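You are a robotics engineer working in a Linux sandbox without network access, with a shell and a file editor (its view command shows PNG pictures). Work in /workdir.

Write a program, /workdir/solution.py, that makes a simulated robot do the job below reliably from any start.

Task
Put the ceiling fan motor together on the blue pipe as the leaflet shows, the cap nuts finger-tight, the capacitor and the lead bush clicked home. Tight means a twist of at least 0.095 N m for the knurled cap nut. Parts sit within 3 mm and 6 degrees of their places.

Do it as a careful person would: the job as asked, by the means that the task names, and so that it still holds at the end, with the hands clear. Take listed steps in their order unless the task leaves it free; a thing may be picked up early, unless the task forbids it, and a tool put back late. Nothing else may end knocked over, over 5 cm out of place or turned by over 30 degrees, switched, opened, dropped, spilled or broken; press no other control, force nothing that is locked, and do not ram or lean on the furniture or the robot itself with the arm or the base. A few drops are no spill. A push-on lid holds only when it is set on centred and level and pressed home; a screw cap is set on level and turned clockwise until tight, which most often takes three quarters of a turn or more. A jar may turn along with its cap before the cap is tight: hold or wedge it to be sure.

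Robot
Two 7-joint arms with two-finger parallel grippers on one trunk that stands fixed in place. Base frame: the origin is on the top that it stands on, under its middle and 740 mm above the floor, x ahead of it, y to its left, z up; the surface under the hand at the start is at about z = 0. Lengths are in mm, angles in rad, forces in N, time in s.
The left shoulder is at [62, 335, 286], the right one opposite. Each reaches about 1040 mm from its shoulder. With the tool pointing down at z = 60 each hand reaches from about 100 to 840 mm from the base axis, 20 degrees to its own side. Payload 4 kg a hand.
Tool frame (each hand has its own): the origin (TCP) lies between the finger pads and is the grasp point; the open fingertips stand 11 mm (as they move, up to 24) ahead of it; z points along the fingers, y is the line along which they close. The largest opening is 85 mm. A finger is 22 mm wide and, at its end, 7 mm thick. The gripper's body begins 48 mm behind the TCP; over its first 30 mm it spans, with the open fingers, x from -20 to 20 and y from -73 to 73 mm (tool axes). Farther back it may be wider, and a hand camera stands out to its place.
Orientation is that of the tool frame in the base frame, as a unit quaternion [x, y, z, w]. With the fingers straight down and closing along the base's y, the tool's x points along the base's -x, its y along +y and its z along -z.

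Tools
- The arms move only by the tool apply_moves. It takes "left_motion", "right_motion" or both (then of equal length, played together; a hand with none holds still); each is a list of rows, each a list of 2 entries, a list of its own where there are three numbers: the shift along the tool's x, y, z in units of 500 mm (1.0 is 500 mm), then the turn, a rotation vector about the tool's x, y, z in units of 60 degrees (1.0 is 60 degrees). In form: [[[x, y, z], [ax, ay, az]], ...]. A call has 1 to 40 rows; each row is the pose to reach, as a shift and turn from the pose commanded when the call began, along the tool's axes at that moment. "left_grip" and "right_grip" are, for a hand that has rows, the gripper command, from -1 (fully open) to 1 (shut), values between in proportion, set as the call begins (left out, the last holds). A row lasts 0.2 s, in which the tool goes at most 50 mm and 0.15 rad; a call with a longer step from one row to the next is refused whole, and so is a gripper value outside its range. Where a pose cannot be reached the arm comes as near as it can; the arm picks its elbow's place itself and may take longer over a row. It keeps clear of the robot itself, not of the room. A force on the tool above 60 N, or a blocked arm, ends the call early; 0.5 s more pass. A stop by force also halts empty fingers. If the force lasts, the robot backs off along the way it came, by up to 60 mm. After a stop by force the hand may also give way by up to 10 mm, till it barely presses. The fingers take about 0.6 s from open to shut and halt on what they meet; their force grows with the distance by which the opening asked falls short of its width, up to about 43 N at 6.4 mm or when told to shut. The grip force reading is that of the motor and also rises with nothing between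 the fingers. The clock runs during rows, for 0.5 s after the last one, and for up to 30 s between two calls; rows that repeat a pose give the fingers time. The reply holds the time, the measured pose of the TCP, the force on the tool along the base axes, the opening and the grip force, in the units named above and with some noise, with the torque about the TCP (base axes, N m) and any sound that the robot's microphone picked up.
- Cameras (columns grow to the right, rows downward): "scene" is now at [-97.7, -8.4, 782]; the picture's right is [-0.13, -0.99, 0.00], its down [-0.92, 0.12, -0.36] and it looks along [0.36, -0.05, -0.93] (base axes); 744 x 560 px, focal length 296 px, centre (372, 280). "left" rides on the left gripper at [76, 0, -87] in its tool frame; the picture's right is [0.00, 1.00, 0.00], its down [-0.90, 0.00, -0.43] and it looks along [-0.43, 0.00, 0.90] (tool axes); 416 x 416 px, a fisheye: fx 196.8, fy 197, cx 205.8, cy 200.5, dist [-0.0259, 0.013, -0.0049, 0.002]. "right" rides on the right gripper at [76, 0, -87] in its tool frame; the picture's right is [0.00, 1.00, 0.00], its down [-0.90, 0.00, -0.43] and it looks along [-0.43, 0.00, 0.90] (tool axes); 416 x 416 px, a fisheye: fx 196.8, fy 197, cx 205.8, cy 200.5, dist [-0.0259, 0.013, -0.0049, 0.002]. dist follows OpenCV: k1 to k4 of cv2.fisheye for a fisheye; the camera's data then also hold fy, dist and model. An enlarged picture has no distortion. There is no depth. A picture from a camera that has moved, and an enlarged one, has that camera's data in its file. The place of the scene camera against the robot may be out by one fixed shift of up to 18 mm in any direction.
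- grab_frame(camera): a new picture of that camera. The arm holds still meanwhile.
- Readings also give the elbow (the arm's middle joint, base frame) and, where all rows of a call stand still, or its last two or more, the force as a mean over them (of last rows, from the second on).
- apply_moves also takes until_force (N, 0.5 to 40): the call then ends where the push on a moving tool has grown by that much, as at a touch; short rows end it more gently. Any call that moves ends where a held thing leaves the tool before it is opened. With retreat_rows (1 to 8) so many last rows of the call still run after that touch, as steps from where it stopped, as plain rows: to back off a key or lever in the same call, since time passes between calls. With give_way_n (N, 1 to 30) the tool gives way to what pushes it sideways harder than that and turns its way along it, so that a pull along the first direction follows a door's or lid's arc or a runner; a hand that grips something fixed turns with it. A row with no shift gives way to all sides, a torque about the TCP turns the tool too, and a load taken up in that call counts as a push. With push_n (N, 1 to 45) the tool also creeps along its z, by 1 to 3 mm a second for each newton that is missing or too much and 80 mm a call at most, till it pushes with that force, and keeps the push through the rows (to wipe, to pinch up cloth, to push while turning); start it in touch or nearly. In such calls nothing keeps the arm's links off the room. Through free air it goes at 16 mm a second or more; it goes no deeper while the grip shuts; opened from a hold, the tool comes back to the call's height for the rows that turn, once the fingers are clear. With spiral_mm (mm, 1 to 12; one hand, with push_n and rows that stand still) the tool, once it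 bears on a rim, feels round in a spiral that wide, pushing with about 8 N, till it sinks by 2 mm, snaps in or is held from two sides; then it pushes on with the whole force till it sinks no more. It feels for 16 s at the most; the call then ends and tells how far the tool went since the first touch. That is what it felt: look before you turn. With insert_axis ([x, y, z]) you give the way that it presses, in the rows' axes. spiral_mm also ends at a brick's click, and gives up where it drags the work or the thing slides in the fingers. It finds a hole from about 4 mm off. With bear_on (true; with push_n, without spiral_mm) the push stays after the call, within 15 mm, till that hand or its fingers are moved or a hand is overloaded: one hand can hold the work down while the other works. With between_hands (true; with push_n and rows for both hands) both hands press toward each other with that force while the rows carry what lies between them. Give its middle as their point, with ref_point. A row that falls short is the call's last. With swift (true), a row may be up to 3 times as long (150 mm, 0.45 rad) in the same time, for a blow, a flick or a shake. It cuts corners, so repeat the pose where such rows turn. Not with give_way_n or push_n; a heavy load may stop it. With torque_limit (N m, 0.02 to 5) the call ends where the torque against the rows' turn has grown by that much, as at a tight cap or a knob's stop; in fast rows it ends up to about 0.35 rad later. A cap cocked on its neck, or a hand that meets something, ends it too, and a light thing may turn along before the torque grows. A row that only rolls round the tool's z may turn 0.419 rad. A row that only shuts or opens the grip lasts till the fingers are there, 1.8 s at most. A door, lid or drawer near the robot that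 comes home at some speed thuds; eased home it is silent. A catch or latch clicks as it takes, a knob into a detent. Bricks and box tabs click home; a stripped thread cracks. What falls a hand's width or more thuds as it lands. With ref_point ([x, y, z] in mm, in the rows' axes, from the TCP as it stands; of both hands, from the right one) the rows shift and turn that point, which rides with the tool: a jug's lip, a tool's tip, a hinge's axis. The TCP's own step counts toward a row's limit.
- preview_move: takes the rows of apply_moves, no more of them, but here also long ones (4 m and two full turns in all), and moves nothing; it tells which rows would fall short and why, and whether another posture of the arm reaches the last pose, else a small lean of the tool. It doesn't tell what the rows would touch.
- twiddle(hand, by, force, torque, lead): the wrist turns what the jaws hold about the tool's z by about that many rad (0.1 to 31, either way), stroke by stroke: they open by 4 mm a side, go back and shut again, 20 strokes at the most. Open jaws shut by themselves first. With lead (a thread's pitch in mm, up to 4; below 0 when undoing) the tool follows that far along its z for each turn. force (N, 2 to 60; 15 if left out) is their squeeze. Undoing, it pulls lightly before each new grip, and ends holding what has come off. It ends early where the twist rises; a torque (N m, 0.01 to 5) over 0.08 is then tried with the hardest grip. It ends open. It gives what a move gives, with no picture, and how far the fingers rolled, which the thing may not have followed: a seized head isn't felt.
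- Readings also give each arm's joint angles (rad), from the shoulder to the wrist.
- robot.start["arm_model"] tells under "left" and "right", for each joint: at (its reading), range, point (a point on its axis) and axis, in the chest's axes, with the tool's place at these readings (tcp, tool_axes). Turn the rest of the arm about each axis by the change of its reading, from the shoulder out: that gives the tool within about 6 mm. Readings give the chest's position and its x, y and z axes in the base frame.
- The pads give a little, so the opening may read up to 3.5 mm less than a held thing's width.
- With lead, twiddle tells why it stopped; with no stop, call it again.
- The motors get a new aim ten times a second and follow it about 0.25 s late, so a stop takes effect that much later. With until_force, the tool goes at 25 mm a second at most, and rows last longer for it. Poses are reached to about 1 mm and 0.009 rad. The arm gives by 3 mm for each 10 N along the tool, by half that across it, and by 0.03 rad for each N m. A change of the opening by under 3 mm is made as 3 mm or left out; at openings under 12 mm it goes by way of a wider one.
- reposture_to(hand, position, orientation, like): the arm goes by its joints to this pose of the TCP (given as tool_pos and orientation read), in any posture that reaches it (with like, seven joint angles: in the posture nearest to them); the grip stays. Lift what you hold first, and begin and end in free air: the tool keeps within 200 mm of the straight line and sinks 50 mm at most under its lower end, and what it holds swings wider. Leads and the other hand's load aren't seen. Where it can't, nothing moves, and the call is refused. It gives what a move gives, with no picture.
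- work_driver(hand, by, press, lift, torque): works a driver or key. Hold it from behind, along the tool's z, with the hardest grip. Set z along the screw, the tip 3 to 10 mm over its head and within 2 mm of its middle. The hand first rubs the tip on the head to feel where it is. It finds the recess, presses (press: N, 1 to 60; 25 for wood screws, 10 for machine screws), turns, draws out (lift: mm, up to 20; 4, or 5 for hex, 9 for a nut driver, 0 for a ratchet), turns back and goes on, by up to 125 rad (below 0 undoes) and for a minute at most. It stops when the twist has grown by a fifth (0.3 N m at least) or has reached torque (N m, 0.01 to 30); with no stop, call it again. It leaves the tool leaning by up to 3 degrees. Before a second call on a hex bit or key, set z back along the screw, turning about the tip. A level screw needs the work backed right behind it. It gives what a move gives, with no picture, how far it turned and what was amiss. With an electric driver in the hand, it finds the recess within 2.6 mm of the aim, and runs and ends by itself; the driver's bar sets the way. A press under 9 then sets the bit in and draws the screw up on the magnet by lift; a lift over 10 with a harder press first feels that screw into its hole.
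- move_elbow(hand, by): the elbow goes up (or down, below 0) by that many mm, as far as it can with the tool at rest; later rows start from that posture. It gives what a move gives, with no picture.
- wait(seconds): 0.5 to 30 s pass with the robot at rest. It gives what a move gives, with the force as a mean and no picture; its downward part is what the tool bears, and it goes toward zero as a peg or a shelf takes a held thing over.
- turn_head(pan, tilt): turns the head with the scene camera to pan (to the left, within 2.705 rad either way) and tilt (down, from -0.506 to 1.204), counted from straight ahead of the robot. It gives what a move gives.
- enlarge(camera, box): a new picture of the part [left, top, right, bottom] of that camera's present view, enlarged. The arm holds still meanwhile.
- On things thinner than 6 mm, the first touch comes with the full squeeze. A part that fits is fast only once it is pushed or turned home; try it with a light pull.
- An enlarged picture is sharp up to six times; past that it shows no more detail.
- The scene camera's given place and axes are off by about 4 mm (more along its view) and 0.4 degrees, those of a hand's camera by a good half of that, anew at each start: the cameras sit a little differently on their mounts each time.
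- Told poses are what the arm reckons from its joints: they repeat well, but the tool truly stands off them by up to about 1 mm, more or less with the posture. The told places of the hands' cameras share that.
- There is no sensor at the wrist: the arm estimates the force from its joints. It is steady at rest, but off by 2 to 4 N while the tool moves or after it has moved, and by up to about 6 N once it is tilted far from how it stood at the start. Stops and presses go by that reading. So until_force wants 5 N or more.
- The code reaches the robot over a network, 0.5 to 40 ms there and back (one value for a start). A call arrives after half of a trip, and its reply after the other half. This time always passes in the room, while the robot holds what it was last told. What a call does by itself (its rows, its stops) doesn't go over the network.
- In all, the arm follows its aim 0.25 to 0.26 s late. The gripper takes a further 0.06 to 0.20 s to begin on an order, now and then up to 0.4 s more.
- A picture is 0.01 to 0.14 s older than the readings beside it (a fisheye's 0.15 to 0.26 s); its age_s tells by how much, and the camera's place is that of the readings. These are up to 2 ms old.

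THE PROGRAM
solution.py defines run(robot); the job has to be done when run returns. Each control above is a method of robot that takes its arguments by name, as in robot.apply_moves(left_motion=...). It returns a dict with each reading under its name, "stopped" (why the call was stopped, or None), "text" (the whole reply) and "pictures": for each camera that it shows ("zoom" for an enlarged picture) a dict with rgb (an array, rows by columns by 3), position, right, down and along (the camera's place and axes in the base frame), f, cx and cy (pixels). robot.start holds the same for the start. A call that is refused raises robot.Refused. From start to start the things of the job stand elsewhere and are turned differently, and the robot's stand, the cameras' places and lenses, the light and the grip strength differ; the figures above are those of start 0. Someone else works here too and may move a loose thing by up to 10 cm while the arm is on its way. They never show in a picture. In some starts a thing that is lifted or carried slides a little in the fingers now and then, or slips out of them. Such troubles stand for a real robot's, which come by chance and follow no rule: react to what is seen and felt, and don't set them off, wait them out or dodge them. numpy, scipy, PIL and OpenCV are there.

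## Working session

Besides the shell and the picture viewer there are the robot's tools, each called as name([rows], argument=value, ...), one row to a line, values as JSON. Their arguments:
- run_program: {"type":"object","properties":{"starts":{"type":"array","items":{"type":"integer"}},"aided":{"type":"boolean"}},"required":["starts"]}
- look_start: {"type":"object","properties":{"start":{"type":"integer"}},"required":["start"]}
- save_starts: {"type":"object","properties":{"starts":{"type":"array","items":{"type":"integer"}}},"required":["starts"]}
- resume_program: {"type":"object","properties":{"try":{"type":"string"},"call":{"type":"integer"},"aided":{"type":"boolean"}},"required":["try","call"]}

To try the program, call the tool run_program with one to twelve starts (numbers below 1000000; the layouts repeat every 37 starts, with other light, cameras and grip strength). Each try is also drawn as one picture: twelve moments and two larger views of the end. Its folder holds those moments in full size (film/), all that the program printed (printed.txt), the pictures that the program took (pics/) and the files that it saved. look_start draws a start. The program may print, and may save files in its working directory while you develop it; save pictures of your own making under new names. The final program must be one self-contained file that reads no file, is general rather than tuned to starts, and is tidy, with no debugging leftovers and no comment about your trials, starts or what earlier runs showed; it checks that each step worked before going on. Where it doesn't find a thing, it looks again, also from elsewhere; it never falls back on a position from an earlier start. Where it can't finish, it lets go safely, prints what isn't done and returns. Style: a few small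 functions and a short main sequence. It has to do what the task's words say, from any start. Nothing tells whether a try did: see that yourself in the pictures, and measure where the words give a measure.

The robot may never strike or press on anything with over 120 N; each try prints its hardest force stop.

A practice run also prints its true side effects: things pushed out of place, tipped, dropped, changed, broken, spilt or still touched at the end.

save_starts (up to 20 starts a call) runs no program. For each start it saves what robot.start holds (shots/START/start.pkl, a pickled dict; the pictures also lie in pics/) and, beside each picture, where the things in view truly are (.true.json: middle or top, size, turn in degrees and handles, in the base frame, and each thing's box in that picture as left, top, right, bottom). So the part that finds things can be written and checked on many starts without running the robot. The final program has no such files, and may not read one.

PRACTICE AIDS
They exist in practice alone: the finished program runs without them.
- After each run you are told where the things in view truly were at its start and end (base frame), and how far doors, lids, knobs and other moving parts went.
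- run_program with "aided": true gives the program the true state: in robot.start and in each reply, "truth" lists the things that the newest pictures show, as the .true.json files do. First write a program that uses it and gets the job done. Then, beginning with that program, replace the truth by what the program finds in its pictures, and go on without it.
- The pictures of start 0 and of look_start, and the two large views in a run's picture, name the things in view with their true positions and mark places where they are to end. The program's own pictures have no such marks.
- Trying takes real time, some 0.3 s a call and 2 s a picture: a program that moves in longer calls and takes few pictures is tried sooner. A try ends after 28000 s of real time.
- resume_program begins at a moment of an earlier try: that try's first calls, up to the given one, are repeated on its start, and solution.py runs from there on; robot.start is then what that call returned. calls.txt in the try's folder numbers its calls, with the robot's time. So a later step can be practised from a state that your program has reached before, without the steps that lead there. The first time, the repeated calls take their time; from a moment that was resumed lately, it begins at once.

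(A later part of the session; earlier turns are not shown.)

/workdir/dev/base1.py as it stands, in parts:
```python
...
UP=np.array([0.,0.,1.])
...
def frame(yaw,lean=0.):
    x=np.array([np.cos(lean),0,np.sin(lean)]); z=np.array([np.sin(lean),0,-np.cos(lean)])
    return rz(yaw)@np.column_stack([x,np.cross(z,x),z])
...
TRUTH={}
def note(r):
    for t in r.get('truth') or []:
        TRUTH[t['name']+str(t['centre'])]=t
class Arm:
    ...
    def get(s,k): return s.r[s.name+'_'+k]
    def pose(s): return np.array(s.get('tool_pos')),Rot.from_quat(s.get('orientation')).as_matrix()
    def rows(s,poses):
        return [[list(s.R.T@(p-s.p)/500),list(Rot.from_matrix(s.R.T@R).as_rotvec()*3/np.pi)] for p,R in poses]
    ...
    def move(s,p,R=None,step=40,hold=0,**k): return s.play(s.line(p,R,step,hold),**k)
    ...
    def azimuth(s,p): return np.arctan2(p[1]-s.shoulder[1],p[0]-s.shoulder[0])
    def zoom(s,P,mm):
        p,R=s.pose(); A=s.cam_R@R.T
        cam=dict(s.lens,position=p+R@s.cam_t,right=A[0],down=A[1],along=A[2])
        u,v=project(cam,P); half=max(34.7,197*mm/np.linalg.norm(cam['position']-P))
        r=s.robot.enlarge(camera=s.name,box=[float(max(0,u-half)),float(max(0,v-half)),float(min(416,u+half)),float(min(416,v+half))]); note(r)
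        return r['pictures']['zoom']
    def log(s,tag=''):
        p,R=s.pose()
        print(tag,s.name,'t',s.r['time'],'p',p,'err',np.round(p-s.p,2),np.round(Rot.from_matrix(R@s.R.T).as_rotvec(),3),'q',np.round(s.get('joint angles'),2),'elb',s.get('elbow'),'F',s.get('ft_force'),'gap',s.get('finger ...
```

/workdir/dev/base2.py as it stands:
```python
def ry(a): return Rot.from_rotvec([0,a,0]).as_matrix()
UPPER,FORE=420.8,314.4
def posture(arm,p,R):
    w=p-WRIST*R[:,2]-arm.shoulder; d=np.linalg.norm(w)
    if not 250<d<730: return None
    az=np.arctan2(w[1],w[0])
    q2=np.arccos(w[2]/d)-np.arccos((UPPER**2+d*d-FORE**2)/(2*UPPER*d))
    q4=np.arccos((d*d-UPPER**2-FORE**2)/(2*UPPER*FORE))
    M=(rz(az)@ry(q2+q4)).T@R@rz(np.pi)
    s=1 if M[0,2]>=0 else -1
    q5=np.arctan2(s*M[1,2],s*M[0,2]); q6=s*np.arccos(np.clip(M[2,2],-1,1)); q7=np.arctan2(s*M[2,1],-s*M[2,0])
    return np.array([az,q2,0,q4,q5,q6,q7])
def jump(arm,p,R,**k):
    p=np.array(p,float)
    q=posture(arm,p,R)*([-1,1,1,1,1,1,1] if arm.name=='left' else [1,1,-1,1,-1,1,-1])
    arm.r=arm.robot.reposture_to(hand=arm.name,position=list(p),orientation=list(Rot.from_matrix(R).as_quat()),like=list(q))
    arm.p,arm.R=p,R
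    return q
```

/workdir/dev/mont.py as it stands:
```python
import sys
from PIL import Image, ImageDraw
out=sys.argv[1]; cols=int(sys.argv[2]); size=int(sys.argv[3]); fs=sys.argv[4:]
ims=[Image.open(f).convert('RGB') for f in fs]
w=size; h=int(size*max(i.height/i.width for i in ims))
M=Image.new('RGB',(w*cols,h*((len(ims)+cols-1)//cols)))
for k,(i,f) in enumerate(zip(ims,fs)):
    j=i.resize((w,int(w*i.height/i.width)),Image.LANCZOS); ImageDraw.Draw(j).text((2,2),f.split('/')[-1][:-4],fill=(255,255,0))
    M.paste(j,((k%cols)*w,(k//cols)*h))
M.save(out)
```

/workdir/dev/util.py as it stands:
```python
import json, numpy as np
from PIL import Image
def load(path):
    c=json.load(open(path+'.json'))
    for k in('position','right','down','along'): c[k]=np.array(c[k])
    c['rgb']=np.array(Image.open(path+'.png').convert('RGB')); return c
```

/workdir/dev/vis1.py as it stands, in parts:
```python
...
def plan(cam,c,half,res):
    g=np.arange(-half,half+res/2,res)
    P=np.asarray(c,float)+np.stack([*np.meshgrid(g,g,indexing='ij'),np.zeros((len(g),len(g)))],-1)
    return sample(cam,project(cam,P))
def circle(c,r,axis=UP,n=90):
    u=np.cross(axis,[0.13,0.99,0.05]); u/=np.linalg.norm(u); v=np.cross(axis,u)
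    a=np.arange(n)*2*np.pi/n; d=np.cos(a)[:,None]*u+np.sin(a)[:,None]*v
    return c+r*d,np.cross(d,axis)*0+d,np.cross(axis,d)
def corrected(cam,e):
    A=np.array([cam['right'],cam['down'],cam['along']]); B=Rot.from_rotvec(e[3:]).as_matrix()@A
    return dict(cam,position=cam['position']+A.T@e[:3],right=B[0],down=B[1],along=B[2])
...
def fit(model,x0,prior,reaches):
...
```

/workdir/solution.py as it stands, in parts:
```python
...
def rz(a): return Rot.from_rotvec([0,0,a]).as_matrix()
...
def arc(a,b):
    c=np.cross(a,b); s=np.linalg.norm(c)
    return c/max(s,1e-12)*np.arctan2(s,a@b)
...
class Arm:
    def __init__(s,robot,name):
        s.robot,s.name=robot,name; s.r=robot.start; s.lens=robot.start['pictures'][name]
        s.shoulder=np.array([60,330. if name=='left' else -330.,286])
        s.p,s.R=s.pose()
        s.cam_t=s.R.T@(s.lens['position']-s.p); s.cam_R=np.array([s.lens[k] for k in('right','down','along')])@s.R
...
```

```bash
cd /workdir; cat > dev/exp_lib.py <<'E'
from scipy.ndimage import gaussian_filter1d
import pickle
np.set_printoptions(precision=2,suppress=True,linewidth=200)
def tip(g): return 24.2-56+np.sqrt(56**2-(g/2-6.2)**2)
def play(s,poses,gap=None,**k):
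    if gap is not None: k[s.name+'_grip']=float(np.clip(1-gap/42.5,-1,1))
    for i in range(0,len(poses),40):
        part=poses[i:i+40]; p0=s.p
        s.r=s.robot.apply_moves(**{s.name+'_motion':s.rows(part)},**k)
        s.p,s.R=part[-1]; p,R=s.pose()
        extra=s.r['text'].split('head pan')[1].split('\n')[1:]
        if extra: print('    >>',extra)
        if s.r['stopped'] and 'on the row' in s.r['stopped']:
            d=(s.p-p0)/np.linalg.norm(s.p-p0); s.p=p0+d*((p-p0)@d); break
        if s.r['stopped'] or 'push_n' in k or np.linalg.norm(p-s.p)>4:
            s.p,s.R=p,R; break
    return s.r
Arm.play=play
def short(a,tag): print(tag,a.pose()[0],'cmd',a.p,'F',a.get('ft_force'),'gap',a.get('finger_gap'),a.get('gripper_force'))
Arm.err=np.zeros(6)
def see(a,P,mm): return corrected(a.zoom(P,mm),a.err)
def in_tool(a,P,mm):
    p,R=a.pose(); raw=a.zoom(p+R@np.array(P,float),mm)
    v=dict(raw,position=a.cam_t,right=a.cam_R[0],down=a.cam_R[1],along=a.cam_R[2])
    return corrected(v,a.err)
W=(.3,.3,.3); K=(-.3,-.3,-.3)
RINGS={'black':[(8.8,10,W),(13.2,10,K)],'blue':[(10.3,11,(.5,.5,0)),(14.7,11,(-.5,-.5,0))],'spacer':[(11,9,(1,0,-.5)),(8.3,9,(-.6,-.4,0))],
 'washer':[(7,3,(1,-1.5,0)),(3.3,3,(-1,1.5,0))],'bush':[(3,14,None),(10,12,(0,-1,0))],'nut':[(7,7,(1,0,-1))],'cover':[(83,3,(1,-1,0)),(8.2,24,K)],
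 'collar':[(10.5,16,W),(6.7,16,K)],'housing':[(83,33,(1,-1,0)),(66,33,(0,.5,.5)),(21.05,0,W)],'shaft':[(3.6,0,K)]}
def rings(v,kind,c,axis=UP): return [(v,*circle(c+axis*z,r,axis),pol) for r,z,pol in RINGS[kind]]
def meas(a,kind,c,mm=30,prior=(2,2,.3)):
    c=np.array(c,float); v=see(a,c+UP*RINGS[kind][0][1],mm)
    x,q=fit(lambda x:rings(v,kind,x),c,prior,[10,6,4,2,2]); print(' meas',kind,x,np.array(q).ravel()); return x
def held(a,kind,z,mm=22):
    v=in_tool(a,[0,0,z-RINGS[kind][0][1]],mm)
    x,q=fit(lambda x:rings(v,kind,x[:3],Rot.from_rotvec([0,x[3],0]).apply(-UP)),[0,0,z,0],[1,1,1,.02],[12,8,4,2,2]); print(' held',kind,x,'nominal z %.2f'%z,np.array(q).ravel()); return x
def calibrate(a,H):
    H=np.array([H[0],H[1],52.]); az=a.azimuth(H); V=[]
    for tw,off,z in((-2.36,0,215),(-.79,-70,170),(.79,0,130),(2.36,0,215)):
        R=frame(az+tw); jump(a,np.array([H[0],H[1],z])+R[:,0]*off,R); V.append(a.zoom(H+[0,0,33],92))
    def model(x): return sum([rings(corrected(v,x[:6]),'housing',np.array([x[6],x[7],H[2]])) for v in V],[])
    x,q=fit(model,[0]*6+[*H[:2]],[2,2,2,.005,.005,.005,2,2],[10,8,5,3,2,2])
    jump(a,[x[6],x[7],140],frame(az+1)); a.move(a.p,gap=0,hold=3)
    for off,tag in((0,'floor'),(19,'seat rim'),(60,'flange')):
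        P=np.array([x[6],x[7],0])+a.R[:,0]*off
        a.move(P+[0,0,125]); a.move(P+[0,0,80 if off<30 else 115]); a.move(P+[0,0,55],step=2,until_force=6); print(tag,a.pose()[0][2]-24.2); a.move(P+[0,0,140])
    H[2]=a.z=a.pose()[0][2]*0+51
    x,q=fit(model,x,[2,2,2,.005,.005,.005,2,2],[5,3,2,2])
    a.err=x[:6]; print('cal',x[:3],x[3:6]*1e3,x[6:],np.mean(q,0)); return np.array([x[6],x[7],0])
def pick(a,kind,c,dia,grip,yaw,measure=True):
    c=np.array(c,float); R=frame(yaw)
    a.move([*a.p[:2],215]); jump(a,[c[0],c[1],215],R); a.move(a.p,gap=dia+14,hold=1)
    if measure: c=meas(a,kind,c,max(40,dia*2.2))
    a.move([c[0],c[1],c[2]+grip+tip(dia)+50],hold=1)
    if measure: c=meas(a,kind,c,max(25,dia*2.2))
    a.move([c[0],c[1],c[2]+grip+tip(dia)+10]); a.move([c[0],c[1],c[2]+grip+tip(dia)],step=4,until_force=8)
    a.move(a.p,gap=0,hold=3); short(a,'grasp '+kind); z=a.pose()[0][2]-c[2]
    a.move([c[0],c[1],215]); return z
def truth(name): return [np.array(t['centre']) for t in TRUTH.values() if name in t['name']]
def park(a):
    sg=np.sign(a.shoulder[1]); jump(a,[330,330*sg,300],frame(0)); jump(a,[550,330*sg,620],frame(0,1.3)); a.log('park')
E
python3 - <<'E'
s=open('/workdir/dev/vis1.py').read().split('from base1 import project, UP, rz\n')[1]
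open('/workdir/dev/exp_all.py','w').write(open('/workdir/dev/base1.py').read()+open('/workdir/dev/base2.py').read()+open('/workdir/dev/exp_lib.py').read()+s)
E
cat dev/exp_all.py - > solution.py <<'E'

def lower(a,C,x,z0,z1,tag,force=6):
    p=C-a.R@x[:3]
    a.move([p[0],p[1],a.p[2]]); a.move(p+UP*z0,hold=1); short(a,' above'); a.move(p+UP*z1,step=2,until_force=force)
    print(tag,'foot at',a.pose()[0][2]-x[2]); short(a,' down')
def run(robot):
    note(robot.start)
    L,R=Arm(robot,'left'),Arm(robot,'right')
    park(L); park(R)
    note(robot.turn_head(pan=0,tilt=1.204)); note(robot.grab_frame(camera='scene'))
    a=R; jump(a,[330,-330,300],frame(0))
    jump(a,[330,-200,260],frame(-0.55,-0.9)); robot.grab_frame(camera='right'); a.log('mast')
    jump(a,[330,-330,300],frame(0))
    H=calibrate(a,truth('housing')[0]); az=a.azimuth(H)
    c=truth('black-sealed')[0]*[1,1,0]
    z=pick(a,'black',c,32,4,0)
    jump(a,H+[0,0,160],frame(az)); x=held(a,'black',z); h=meas(a,'housing',H+[0,0,51],92)
    lower(a,H,x,58,35,'black'); in_tool(a,[0,0,20],25)
    a.move(a.p,gap=42,hold=3); a.move(a.p+[0,0,60],gap=60); meas(a,'black',H+[0,0,43],25,(.2,.2,2))
    a.move(a.p,gap=0,hold=3); a.move(H+[0,0,85]); a.move(H+[0,0,55],step=2,until_force=6); print('black top',a.pose()[0][2]-24.2); a.move(H+[0,0,215])
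    c=truth('fan stator')[0]*[1,1,0]
    jump(a,c+[0,0,215],frame(0)); a.move(a.p,gap=40,hold=2); see(a,c+[0,0,60],75); c=meas(a,'shaft',c+[0,0,118],30)*[1,1,0]
    a.move(c+[0,0,125]); a.move(c+[0,0,110],step=4,until_force=8); a.move(a.p,gap=0,hold=4); short(a,'stator'); z=a.pose()[0][2]
    a.move(c+[0,0,230]); a.move(a.p,hold=3); short(a,'lifted'); in_tool(a,[0,0,50],70); in_tool(a,[0,0,30],30)
    jump(a,H+[0,0,230],frame(az)); in_tool(a,[0,0,50],70)
    lower(a,H,np.array([0,0,z]),70,30,'stator',8)
    a.move(a.p,gap=40,hold=3); a.move(H+[0,0,215]); see(a,H+[0,0,100],92)
    a.move(a.p,gap=0,hold=3); a.move(H+[0,0,195]); a.move(H+[0,0,170],step=2,until_force=5); top=a.pose()[0][2]-24.2; print('shaft top',top); a.move(H+[0,0,215],gap=40)
    meas(a,'shaft',H+[0,0,top],20)
    for name,kind,dia,grip in(('spacer','spacer',22,2),('blue-sealed','blue',35,2)):
        z=pick(a,kind,truth(name)[0]*[1,1,0],dia,grip,1.57 if kind=='spacer' else 0)
        jump(a,H+[0,0,235],frame(az)); x=held(a,kind,z); s=meas(a,'shaft',H+[0,0,top],20)*[1,1,0]
        lower(a,s,x,top+4,75,kind); in_tool(a,[0,0,20],25)
        a.move(a.p,gap=dia+12,hold=3); a.move(H+[0,0,200],gap=60); meas(a,kind,H+[0,0,88 if kind=='spacer' else 97],30,(.2,.2,3))
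    pickle.dump((a.err,H,top),open('cal.pkl','wb'))
    robot.grab_frame(camera='scene')
E
```

```text
(no output)
```

run_program(starts=[18], aided=true)

```text
start 18: the program crashed; ended at 32 s after 10 calls; force stops 0; side effects: none; picture: runs/008_start18/film.png
truly, at the start (base frame, mm): black-sealed bearing middle [394.0, -361.0, 5.0], turned -167.0 degrees; rewound fan stator middle [303.0, -295.0, 59.0], turned -53.0 degrees; brass spacer middle [280.0, -15.0, 5.0], turned 147.0 degrees; blue-sealed bearing middle [495.0, -131.0, 6.0], turned 177.0 degrees; brown top cover middle [440.0, 299.0, 12.0], turned 175.0 degrees; red fibre washer middle [250.0, 395.0, 17.0], turned -101.0 degrees; red fibre washer middle [242.0, 356.0, 17.0], turned -101.0 degrees; red fibre washer middle [235.0, 316.0, 17.0], turned -101.0 degrees; red fibre washer middle [227.0, 277.0, 17.0], turned -101.0 degrees; capacitor clip middle [402.0, -273.0, 8.0], turned -11.0 degrees; knurled cap nut middle [202.0, 218.0, 8.0], turned 76.0 degrees; knurled cap nut middle [254.0, 58.0, 8.0], turned 62.0 degrees; knurled cap nut middle [210.0, 91.0, 8.0], turned 80.0 degrees; knurled cap nut middle [350.0, 437.0, 8.0], turned 145.0 degrees; white running capacitor middle [145.0, -31.0, 14.0], turned -111.0 degrees; black lead bush middle [519.0, 100.0, 7.0], turned -7.0 degrees
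truly, at the end (base frame, mm): black-sealed bearing middle [394.0, -361.0, 5.0], turned -167.0 degrees; rewound fan stator middle [303.0, -295.0, 59.0], turned -53.0 degrees; brass spacer middle [280.0, -15.0, 5.0], turned 147.0 degrees; blue-sealed bearing middle [495.0, -131.0, 6.0], turned 177.0 degrees; brown top cover middle [440.0, 299.0, 12.0], turned 175.0 degrees; red fibre washer middle [250.0, 395.0, 17.0], turned -101.0 degrees; red fibre washer middle [242.0, 356.0, 17.0], turned -101.0 degrees; red fibre washer middle [235.0, 316.0, 17.0], turned -101.0 degrees; red fibre washer middle [227.0, 277.0, 17.0], turned -101.0 degrees; capacitor clip middle [402.0, -273.0, 8.0], turned -11.0 degrees; knurled cap nut middle [202.0, 218.0, 8.0], turned 76.0 degrees; knurled cap nut middle [254.0, 58.0, 8.0], turned 62.0 degrees; knurled cap nut middle [210.0, 91.0, 8.0], turned 80.0 degrees; knurled cap nut middle [350.0, 437.0, 8.0], turned 145.0 degrees; white running capacitor middle [145.0, -31.0, 14.0], turned -111.0 degrees; black lead bush middle [519.0, 100.0, 7.0], turned -7.0 degrees
park left t 11.5 p [550.4 329.8 620.1] err [ 0.4 -0.2  0.1] [0. 0. 0.] q [ 0.   -0.29  0.01  1.82 -0.01  0.32  0.02] elb [-62.0, 335.8, 689.0] F [-1.6, -1.0, -0.5] gap 85.2 
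park right t 23.1 p [ 549.8 -330.   620.2] err [-0.2  0.   0.2] [-0.  0.  0.] q [-0.02 -0.3  -0.01  1.82 -0.04  0.32  0.04] elb [-61.9, -333.1, 688.1] F [-1.4, 1.1, -1.6] gap 85.2 
mast right t 30.0 p [ 330.1 -199.9  259.7] err [ 0.1  0.1 -0.3] [-0.  0. -0.] q [-0.    0.56 -0.01  1.65 -0.43  1.73 -0.44] elb [286.1, -335.9, 640.9] F [-1.8, -2.2, -1.4] gap 85.2 
Traceback (most recent call last):
  File "solution.py", line 209, in run
    H=calibrate(a,truth('housing')[0]); az=a.azimuth(H)
                  ~~~~~~~~~~~~~~~~^^^
IndexError: list index out of range
```

```bash
cd /workdir; sed 's/elb \[[^]]*\]//' runs/008*/printed.txt | cut -c1-220 | grep -v 'as much as was asked'; python3 dev/mont.py /tmp/m0.png 6 280 runs/008*/pics/*right.png runs/008*/pics/*zoom.png
```

```text
park left t 11.5 p [550.4 329.8 620.1] err [ 0.4 -0.2  0.1] [0. 0. 0.] q [ 0.   -0.29  0.01  1.82 -0.01  0.32  0.02]  F [-1.6, -1.0, -0.5] gap 85.2 
park right t 23.1 p [ 549.8 -330.   620.2] err [-0.2  0.   0.2] [-0.  0.  0.] q [-0.02 -0.3  -0.01  1.82 -0.04  0.32  0.04]  F [-1.4, 1.1, -1.6] gap 85.2 
mast right t 30.0 p [ 330.1 -199.9  259.7] err [ 0.1  0.1 -0.3] [-0.  0. -0.] q [-0.    0.56 -0.01  1.65 -0.43  1.73 -0.44]  F [-1.8, -2.2, -1.4] gap 85.2 
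Traceback (most recent call last):
  File "solution.py", line 209, in run
    H=calibrate(a,truth('housing')[0]); az=a.azimuth(H)
                  ~~~~~~~~~~~~~~~~^^^
IndexError: list index out of rangeTraceback (most recent call last):
  File "/workdir/dev/mont.py", line 4, in <module>
    ims=[Image.open(f).convert('RGB') for f in fs]
         ~~~~~~~~~~^^^
    fp = builtins.open(filename, "rb")
FileNotFoundError: [Errno 2] No such file or directory: 'runs/008*/pics/*zoom.png'
```

View /tmp/m0.png

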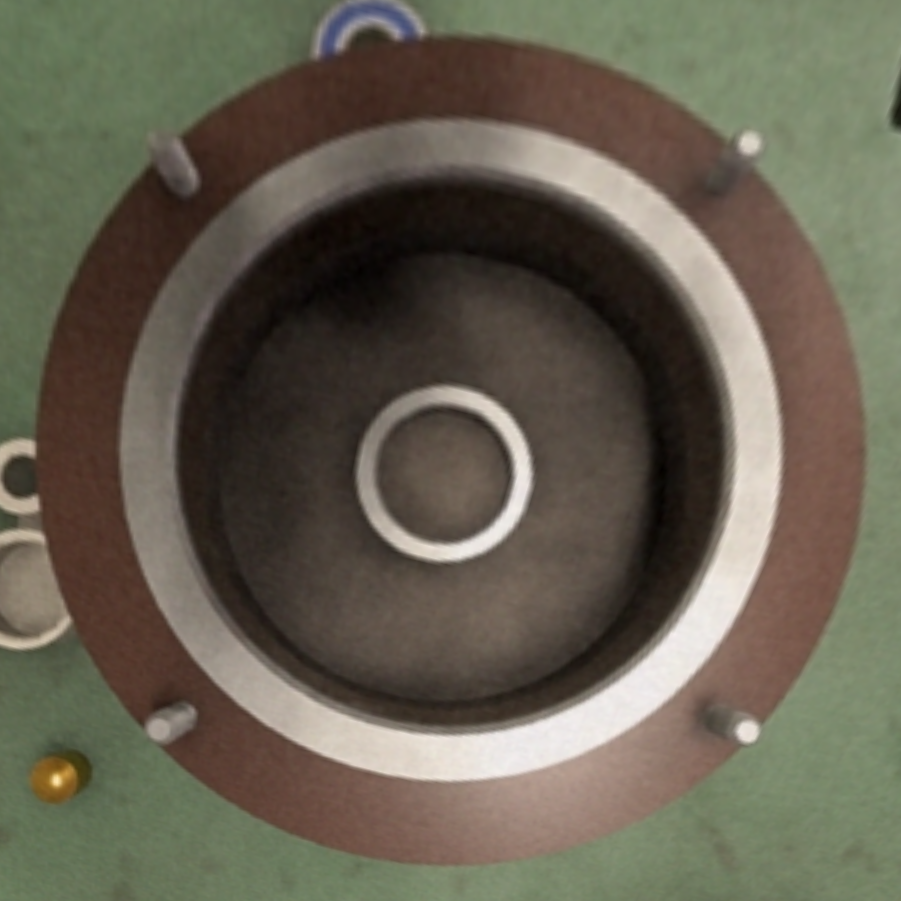

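```bash
cd /workdir; cat > /tmp/a.py <<'E'
import sys; sys.path.insert(0,'dev')
from vis1 import *
from util import *
import glob
for s in range(20):
    v=load(f'shots/{s}/pics/000_scene'); im=np.nan_to_num(plan(v,[400,0,85],300,2))
    g=np.arange(-45,46)*2; r=np.hypot(*np.meshgrid(g,g))
    lum=im.mean(-1); red=im[...,0]-im[...,1]
    k=lambda a,b:((r>a)&(r<b))/((r>a)&(r<b)).sum()
    sc=cv2.filter2D(lum,-1,k(57,65)-k(68,82)*.5-k(40,54)*.5)+cv2.filter2D(red,-1,k(68,82))
    i,j=np.unravel_index(sc.argmax(),sc.shape); print(s,100+2*i,-300+2*j,end=' | ')
E
python3 /tmp/a.py; python3 dev/mont.py /tmp/m0.png 2 600 $(ls runs/008*/pics/*right.png | tail -1) $(ls runs/008*/pics/*scene.png | tail -1); cat $(ls runs/008*/pics/*right.json | tail -1)
```

```text
0 336 -14 | 1 374 96 | 2 380 148 | 3 380 -12 | 4 386 44 | 5 338 138 | 6 330 -44 | 7 380 88 | 8 332 78 | 9 384 100 | 10 384 92 | 11 378 -8 | 12 384 84 | 13 266 88 | 14 336 104 | 15 324 32 | 16 538 -48 | 17 322 144 | 18 386 86 | 19 368 -14 | {"position": [427.5, -259.8, 253.8], "right": [-0.5227, -0.8525, -0.0012], "down": [-0.1922, 0.1165, 0.9744], "along": [-0.8305, 0.5096, -0.2248], "f": 196.8, "cx": 205.8, "cy": 200.5, "fy": 197.0, "dist": [-0.0259, 0.013, -0.0049, 0.002], "model": "fisheye", "age_s": 0.222}
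```

View /tmp/m0.png

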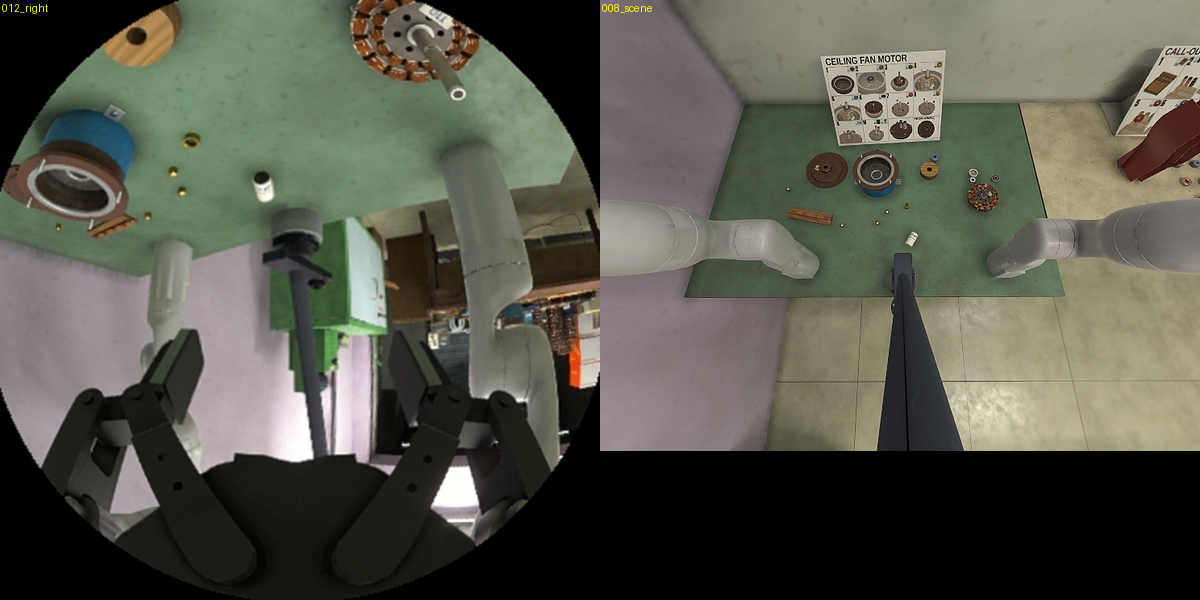

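```bash
cd /workdir; sed -i "s/truth('housing')\[0\]/[385,95]/" solution.py; sed -i '/mast/d; /jump(a,\[330,-200,260\]/d' solution.py
```

```text
(no output)
```

run_program(starts=[18], aided=true)

```text
start 18: the program ran to its end; ended at 186 s after 120 calls; force stops 0; side effects: none; picture: runs/009_start18/film.png
truly, at the start (base frame, mm): black-sealed bearing middle [394.0, -361.0, 5.0], turned -167.0 degrees; rewound fan stator middle [303.0, -295.0, 59.0], turned -53.0 degrees; brass spacer middle [280.0, -15.0, 5.0], turned 147.0 degrees; blue-sealed bearing middle [495.0, -131.0, 6.0], turned 177.0 degrees; brown top cover middle [440.0, 299.0, 12.0], turned 175.0 degrees; red fibre washer middle [250.0, 395.0, 17.0], turned -101.0 degrees; red fibre washer middle [242.0, 356.0, 17.0], turned -101.0 degrees; red fibre washer middle [235.0, 316.0, 17.0], turned -101.0 degrees; red fibre washer middle [227.0, 277.0, 17.0], turned -101.0 degrees; capacitor clip middle [402.0, -273.0, 8.0], turned -11.0 degrees; knurled cap nut middle [202.0, 218.0, 8.0], turned 76.0 degrees; knurled cap nut middle [254.0, 58.0, 8.0], turned 62.0 degrees; knurled cap nut middle [210.0, 91.0, 8.0], turned 80.0 degrees; knurled cap nut middle [350.0, 437.0, 8.0], turned 145.0 degrees; white running capacitor middle [145.0, -31.0, 14.0], turned -111.0 degrees; black lead bush middle [519.0, 100.0, 7.0], turned -7.0 degrees
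truly, at the end (base frame, mm): black-sealed bearing middle [385.0, 95.0, 49.0], turned -114.0 degrees; rewound fan stator middle [385.0, 96.0, 104.0], turned -2.0 degrees; brass spacer middle [385.0, 95.0, 86.0], turned 106.0 degrees; blue-sealed bearing middle [384.0, 95.0, 96.0], turned -131.0 degrees; brown top cover middle [440.0, 299.0, 12.0], turned 175.0 degrees; red fibre washer middle [250.0, 395.0, 17.0], turned -101.0 degrees; red fibre washer middle [242.0, 356.0, 17.0], turned -101.0 degrees; red fibre washer middle [235.0, 316.0, 17.0], turned -101.0 degrees; red fibre washer middle [227.0, 277.0, 17.0], turned -101.0 degrees; capacitor clip middle [402.0, -273.0, 8.0], turned -11.0 degrees; knurled cap nut middle [202.0, 218.0, 8.0], turned 76.0 degrees; knurled cap nut middle [254.0, 58.0, 8.0], turned 62.0 degrees; knurled cap nut middle [210.0, 91.0, 8.0], turned 80.0 degrees; knurled cap nut middle [350.0, 437.0, 8.0], turned 145.0 degrees; white running capacitor middle [145.0, -31.0, 14.0], turned -111.0 degrees; black lead bush middle [519.0, 100.0, 7.0], turned -7.0 degrees
by as much as was asked; the commanded pose now lies on the row's line, as far along as the tool got"]
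black top 53.7
 meas shaft [ 302.41 -295.25  117.94] [0.52 0.44]
stator [ 302.7 -295.1  109.8] cmd [ 302.41 -295.25  110.  ] F [1.3, 0.6, -0.7] gap 12.1 30.9
lifted [ 302.2 -295.5  229.8] cmd [ 302.41 -295.25  230.  ] F [-0.6, 0.3, -10.2] gap 11.5 30.7
 above [384.7  94.6 179.4] cmd [384.88  94.99 179.8 ] F [-0.8, 1.8, -9.9] gap 11.5 30.6
    >> ["stopped in row 16 (right hand): the force on the tool changed by as much as was asked; the commanded pose now lies on the row's line, as far along as the tool got"]
stator foot at 45.3
 down [385.4  95.2 155.1] cmd [384.88  94.99 155.1 ] F [-1.6, 1.0, -7.3] gap 11.5 30.9
    >> ["stopped in row 7 (right hand): the force on the tool changed by as much as was asked; the commanded pose now lies on the row's line, as far along as the tool got"]
shaft top 162.5
 meas shaft [384.46  95.36 162.42] [0.5  0.45]
 meas spacer [279.86 -14.94   0.76] [1.   0.22 1.   0.09]
 meas spacer [279.33 -14.88   1.6 ] [1.   0.12 0.97 0.06]
grasp spacer [279.9 -14.8  27.7] cmd [279.33 -14.88  27.6 ] F [-1.6, 0.5, 0.0] gap 22.0 30.9
 held spacer [ 0.72  0.28 26.11  0.  ] nominal z 26.10 [0.8  0.23 1.   0.21]
 meas shaft [384.68  95.46 162.42] [0.53 0.46]
 above [384.4  95.2 193.1] cmd [384.01  95.06 192.61] F [-1.4, -0.8, -0.9] gap 22.0 30.8
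    >> ["stopped in row 3 (right hand): the force on the tool changed by as much as was asked; the commanded pose now lies on the row's line, as far along as the tool got"]
spacer foot at 88.18585652807275
 down [384.8  95.4 114.3] cmd [384.01  95.06 114.3 ] F [1.5, 0.0, 1.2] gap 22.0 30.9
 meas spacer [384.85  95.13  82.81] [0.74 0.16 0.64 0.2 ]
 meas blue [ 495.58 -131.57    0.85] [1.   0.18 1.   0.22]
 meas blue [ 495.54 -131.11    1.66] [1.  0.1 1.  0.1]
grasp blue [ 495.7 -131.3   26.7] cmd [ 495.54 -131.11   26.7 ] F [-1.9, 0.5, 0.0] gap 34.7 30.3
 held blue [ 1.69  0.31 24.84 -0.  ] nominal z 25.04 [1.   0.35 1.   0.2 ]
 meas shaft [384.23  94.99 162.41] [0.57 0.46]
 above [382.7  93.5 191. ] cmd [382.97  93.84 191.34] F [-1.9, -0.2, 0.8] gap 34.7 31.1
    >> ["stopped in row 40 (right hand): the force on the tool changed by as much as was asked; the commanded pose now lies on the row's line, as far along as the tool got"]
blue foot at 92.05897403366026
 down [383.7  94.7 116.9] cmd [382.97  93.84 116.9 ] F [-0.8, 0.3, 0.2] gap 34.7 31.1
 meas blue [384.78  95.43  92.75] [0.78 0.21 0.84 0.21]
```

```bash
cd /workdir; sed 's/elb \[[^]]*\]//' runs/009*/printed.txt | cut -c1-220 | grep -v 'as much as was asked'; python3 dev/mont.py /tmp/m0.png 6 280 runs/009*/pics/*zoom.png
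```

```text
park left t 11.5 p [550.4 330.4 620. ] err [0.4 0.4 0. ] [-0.  0. -0.] q [ 0.01 -0.3   0.01  1.82 -0.01  0.32  0.01]  F [-1.6, -1.1, -0.8] gap 85.2 
park right t 23.1 p [ 549.7 -329.9  620.5] err [-0.3  0.1  0.5] [-0. -0. -0.] q [ 0.   -0.3   0.    1.82 -0.    0.32  0.01]  F [-1.6, 1.2, -1.0] gap 85.2 
floor 43.5
seat rim 49.7
flange 82.5
cal [-0.21  1.19 -1.03] [-1.37 -1.83  7.24] [384.88  94.99] [0.97 0.16]
 meas black [ 394.26 -361.35    0.87] [1.   0.2  1.   0.24]
 meas black [ 394.67 -361.09    1.3 ] [1.   0.09 1.   0.05]
grasp black [ 394.9 -361.4   28.5] cmd [ 394.67 -361.09   28.63] F [-0.9, 1.1, 0.5] gap 31.3 30.7
 held black [ 0.86  0.29 26.47 -0.  ] nominal z 27.20 [1.   0.31 1.   0.18]
 meas housing [385.55  94.99  51.01] [0.82 0.17 0.87 0.16 1.   0.1 ]
 above [383.9  94.3  84.3] cmd [384.13  94.49  84.47] F [-1.8, 0.3, -1.0] gap 31.3 30.7
black foot at 47.0286393634715
 down [384.9  94.8  73.5] cmd [384.13  94.49  73.5 ] F [-1.3, -0.3, 1.9] gap 31.3 30.2
 meas black [384.3   94.55  45.12] [1.   0.24 1.   0.13]
black top 53.7
 meas shaft [ 302.41 -295.25  117.94] [0.52 0.44]
stator [ 302.7 -295.1  109.8] cmd [ 302.41 -295.25  110.  ] F [1.3, 0.6, -0.7] gap 12.1 30.9
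lifted [ 302.2 -295.5  229.8] cmd [ 302.41 -295.25  230.  ] F [-0.6, 0.3, -10.2] gap 11.5 30.7
 above [384.7  94.6 179.4] cmd [384.88  94.99 179.8 ] F [-0.8, 1.8, -9.9] gap 11.5 30.6
stator foot at 45.3
 down [385.4  95.2 155.1] cmd [384.88  94.99 155.1 ] F [-1.6, 1.0, -7.3] gap 11.5 30.9
shaft top 162.5
 meas shaft [384.46  95.36 162.42] [0.5  0.45]
 meas spacer [279.86 -14.94   0.76] [1.   0.22 1.   0.09]
 meas spacer [279.33 -14.88   1.6 ] [1.   0.12 0.97 0.06]
grasp spacer [279.9 -14.8  27.7] cmd [279.33 -14.88  27.6 ] F [-1.6, 0.5, 0.0] gap 22.0 30.9
 held spacer [ 0.72  0.28 26.11  0.  ] nominal z 26.10 [0.8  0.23 1.   0.21]
 meas shaft [384.68  95.46 162.42] [0.53 0.46]
 above [384.4  95.2 193.1] cmd [384.01  95.06 192.61] F [-1.4, -0.8, -0.9] gap 22.0 30.8
spacer foot at 88.18585652807275
 down [384.8  95.4 114.3] cmd [384.01  95.06 114.3 ] F [1.5, 0.0, 1.2] gap 22.0 30.9
 meas spacer [384.85  95.13  82.81] [0.74 0.16 0.64 0.2 ]
 meas blue [ 495.58 -131.57    0.85] [1.   0.18 1.   0.22]
 meas blue [ 495.54 -131.11    1.66] [1.  0.1 1.  0.1]
grasp blue [ 495.7 -131.3   26.7] cmd [ 495.54 -131.11   26.7 ] F [-1.9, 0.5, 0.0] gap 34.7 30.3
 held blue [ 1.69  0.31 24.84 -0.  ] nominal z 25.04 [1.   0.35 1.   0.2 ]
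 meas shaft [384.23  94.99 162.41] [0.57 0.46]
 above [382.7  93.5 191. ] cmd [382.97  93.84 191.34] F [-1.9, -0.2, 0.8] gap 34.7 31.1
blue foot at 92.05897403366026
 down [383.7  94.7 116.9] cmd [382.97  93.84 116.9 ] F [-0.8, 0.3, 0.2] gap 34.7 31.1
 meas blue [384.78  95.43  92.75] [0.78 0.21 0.84 0.21]
```

View /tmp/m0.png

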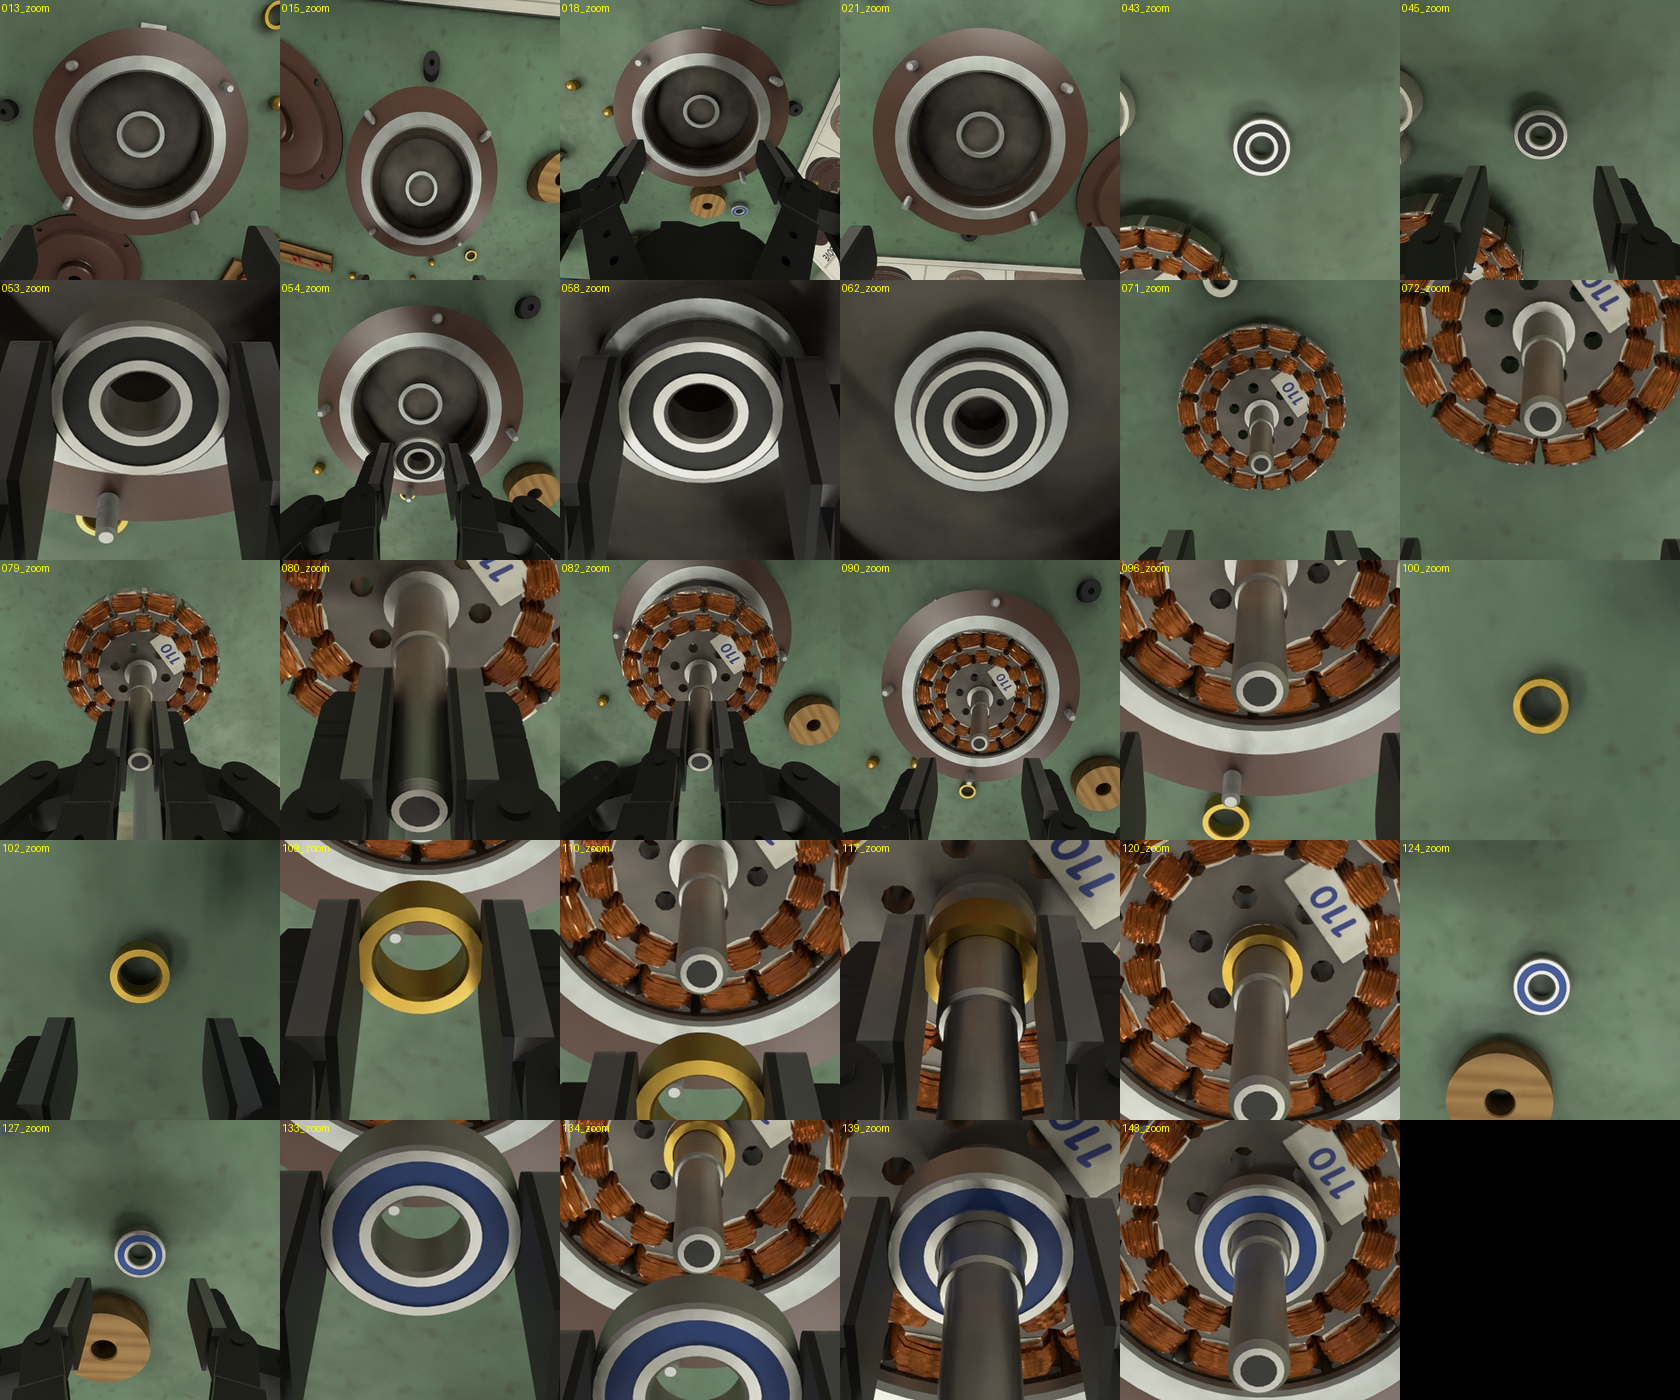

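```bash
cd /workdir; tail -5 runs/009*/calls.txt; python3 -c "
import pickle;print(pickle.load(open('runs/009_start18/cal.pkl','rb')))"
python3 - <<'E'
s=open('/workdir/dev/exp_all.py').read()
s=s.replace("s.r=robot.start; s.lens=robot.start['pictures'][name]","s.r=robot.wait(seconds=.5); s.lens=robot.grab_frame(camera=name)['pictures'][name]")
s=s.replace("if extra: print","extra=[e for e in extra if 'as much as was asked' not in e]\n        if extra: print")
s+='''
def lower(a,C,x,z0,z1,tag,force=6):
    p=C-a.R@x[:3]
    a.move([p[0],p[1],a.p[2]]); a.move(p+UP*z0,hold=1); short(a,' above'); a.move(p+UP*z1,step=2,until_force=force)
    print(tag,'foot at',a.pose()[0][2]-x[2]); short(a,' down')
RINGS['housing2']=[(83,33,(1,-1,0)),(66,33,(0,.5,.5)),(14.7,52,(-.5,-.5,0)),(3.5,113,K)]
def calibrate2(a,H):
    az=a.azimuth(H); V=[]
    jump(a,[H[0],H[1],215],frame(az)); a.move(a.p,gap=0,hold=3); a.move([H[0],H[1],195]); a.move([H[0],H[1],175],step=2,until_force=6); z=a.pose()[0][2]-24.2-113; print('z',z)
    a.move([H[0],H[1],215],gap=85)
    for tw,off,zz in((-2.36,0,215),(-.79,-60,215),(.79,0,215),(2.36,0,215)):
        R=frame(az+tw); jump(a,np.array([H[0],H[1],zz])+R[:,0]*off,R); V.append(a.zoom(np.array([H[0],H[1],83]),92))
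    def model(x): return sum([rings(corrected(v,x[:6]),'housing2',np.array([x[6],x[7],z])) for v in V],[])
    x,q=fit(model,[0]*6+[*H[:2]],[2,2,2,.005,.005,.005,2,2],[10,8,5,3,2,2])
    a.err=x[:6]; print('cal',x[:3],x[3:6]*1e3,x[6:],np.mean(q,0)); return np.array([x[6],x[7],0])
def holes(v,c,yaw,axis=UP,ks=range(4),r=3.6,z=3,pol=(-1,1,0)):
    Q=Rot.from_rotvec(arc(UP*np.sign(axis[2]),axis)).as_matrix()
    return [(v,*circle(c+axis*z+Q@rz(yaw+k*np.pi/2)@[75.5,0,0],r,axis,24),pol) for k in ks]
'''
open('/workdir/dev/exp_all.py','w').write(s)
E
cat dev/exp_all.py - > solution.py <<'E'

def run(robot):
    L,R=Arm(robot,'left'),Arm(robot,'right')
    R.move([*R.p[:2],230]); park(R)
    a=L; jump(a,[330,330,300],frame(0))
    H=calibrate2(a,[385,95,0]); az=a.azimuth(H)
    v=see(a,H+[0,0,83],92)
    x,q=fit(lambda x:holes(v,H+[0,0,83],x[0],r=2,z=14.6,pol=W),[np.pi/4],[.02],[4,3,2]); syaw=x[0]; print('studs',np.degrees(x),q)
    c=np.array([440,299,0.]); jump(a,c+[0,0,215],frame(np.radians(-5))); v=see(a,c,95)
    x,q=fit(lambda x:rings(v,'cover',np.array([x[0],x[1],0]))+holes(v,np.array([x[0],x[1],0]),x[2]),[440,299,np.radians(40)],[2,2,.02],[6,4,3,2,2]); print('cover',x,np.degrees(x[2]),np.array(q).ravel())
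    c=np.array([x[0],x[1],0]); cyaw=x[2]
    a.move(c+[0,0,60],frame(cyaw-np.pi/4),gap=62); a.move(c+[0,0,25],step=2,until_force=6); print('tips at',a.pose()[0][2]-tip(62))
    a.move(a.p+[0,0,1.5+tip(44)-tip(62)]); a.move(a.p,gap=0,hold=3); short(a,'cover'); z=a.pose()[0][2]
    a.move([*a.p[:2],220]); a.move(a.p,hold=2); short(a,'lifted')
    jump(a,H+[0,0,220],frame(syaw-np.pi/4))
    v=in_tool(a,[20,0,z],85); in_tool(a,[0,0,z-24],22)
    def model(x):
        ax=Rot.from_rotvec([x[4],x[3],0]).apply(-UP)
        return rings(v,'cover',x[:3],ax)+holes(v,x[:3],x[5],ax,(0,3),pol=None)
    x,q=fit(model,[0,0,z,0,0,np.pi/4],[1,1,1,.02,.01,.02],[8,5,3,2,2]); print('held cover',x[:3],np.degrees(x[3:]),z,np.array(q).ravel())
    lower(a,H,x,150,75,'cover',8)
    a.move(a.p,gap=60,hold=3); a.move(H+[0,0,215],gap=85); see(a,H+[0,0,90],92)
    a.move(a.p,gap=0,hold=3)
    for off,tag,zz in((76,'cover flange',125),(45,'cover dome',125)):
        P=H+a.R[:,0]*off; a.move(P+[0,0,215]); a.move(P+[0,0,zz]); a.move(P+[0,0,100],step=2,until_force=6); print(tag,a.pose()[0][2]-24.2); a.move(P+[0,0,215])
    park(L)
    a=R; jump(a,[330,-330,300],frame(0))
    a.err=pickle.loads(bytes.fromhex(CAL))[0]; a.err[1:3]+=1.3*np.array([.43,.9]); H=np.array([384.88,94.99,0]); az=a.azimuth(H)
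    for k,(w,n) in enumerate((([227,277,15],[254,58,0]),([235,316,15],[210,91,0]))):
        z=pick(a,'washer',w,14,-2,np.radians(79))
        ang=np.pi/4*(5,3)[k]; S=H+rz(ang)@[75.5,0,0]
        jump(a,S+[0,0,215],frame(ang-(np.pi/2,0)[k])); a.move(S+[0,0,165],hold=1); x=held(a,'washer',z)
        v=see(a,S+[0,0,97],20); s,q=fit(lambda s:[(v,*circle(np.array([s[0],s[1],97.5]),2,n=32),W)],S[:2],[1,1],[8,5,3,2]); print('stud',s,S,q); S[:2]=s
        lower(a,S,x,101,80,'washer'); in_tool(a,[0,0,20],20); a.move(a.p,gap=24,hold=3); a.move(S+[0,0,165]); see(a,S+[0,0,90],20)
        z=pick(a,'nut',n,14,2,az)
        jump(a,S+[0,0,215],frame(ang-(np.pi/2,0)[k])); a.move(S+[0,0,165],hold=1); in_tool(a,[0,0,z-7],22)
        lower(a,S,np.array([0,0,z]),101,80,'nut'); in_tool(a,[0,0,20],20)
        for i in range(3):
            a.r=robot.twiddle(hand='right',by=25,force=15,torque=0.15,lead=0.8); a.p,a.R=a.pose(); a.log('twiddle'); print(a.r['text'].split('head pan')[1].split('\n')[1:],a.get('ft_torque'))
            if 'twist' in a.r['text']: break
        in_tool(a,[0,0,20],20); a.move(S+[0,0,165],gap=30); see(a,S+[0,0,95],20)
    a.move([*a.p[:2],215]); note(robot.grab_frame(camera='right'))
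E
python3 -c "
print('CAL=%r'%open('runs/009_start18/cal.pkl','rb').read().hex())" >> solution.py
```

```text
116 183.4 s enlarge
117 184.9 s apply_moves
118 186.1 s apply_moves
119 186.1 s enlarge
120 186.2 s grab_frame
(array([-0.21269006,  1.18601356, -1.02521557, -0.00136812, -0.00183012,
        0.00724322]), array([384.8769654 ,  94.99293521,   0.        ]), np.float64(162.5))
```

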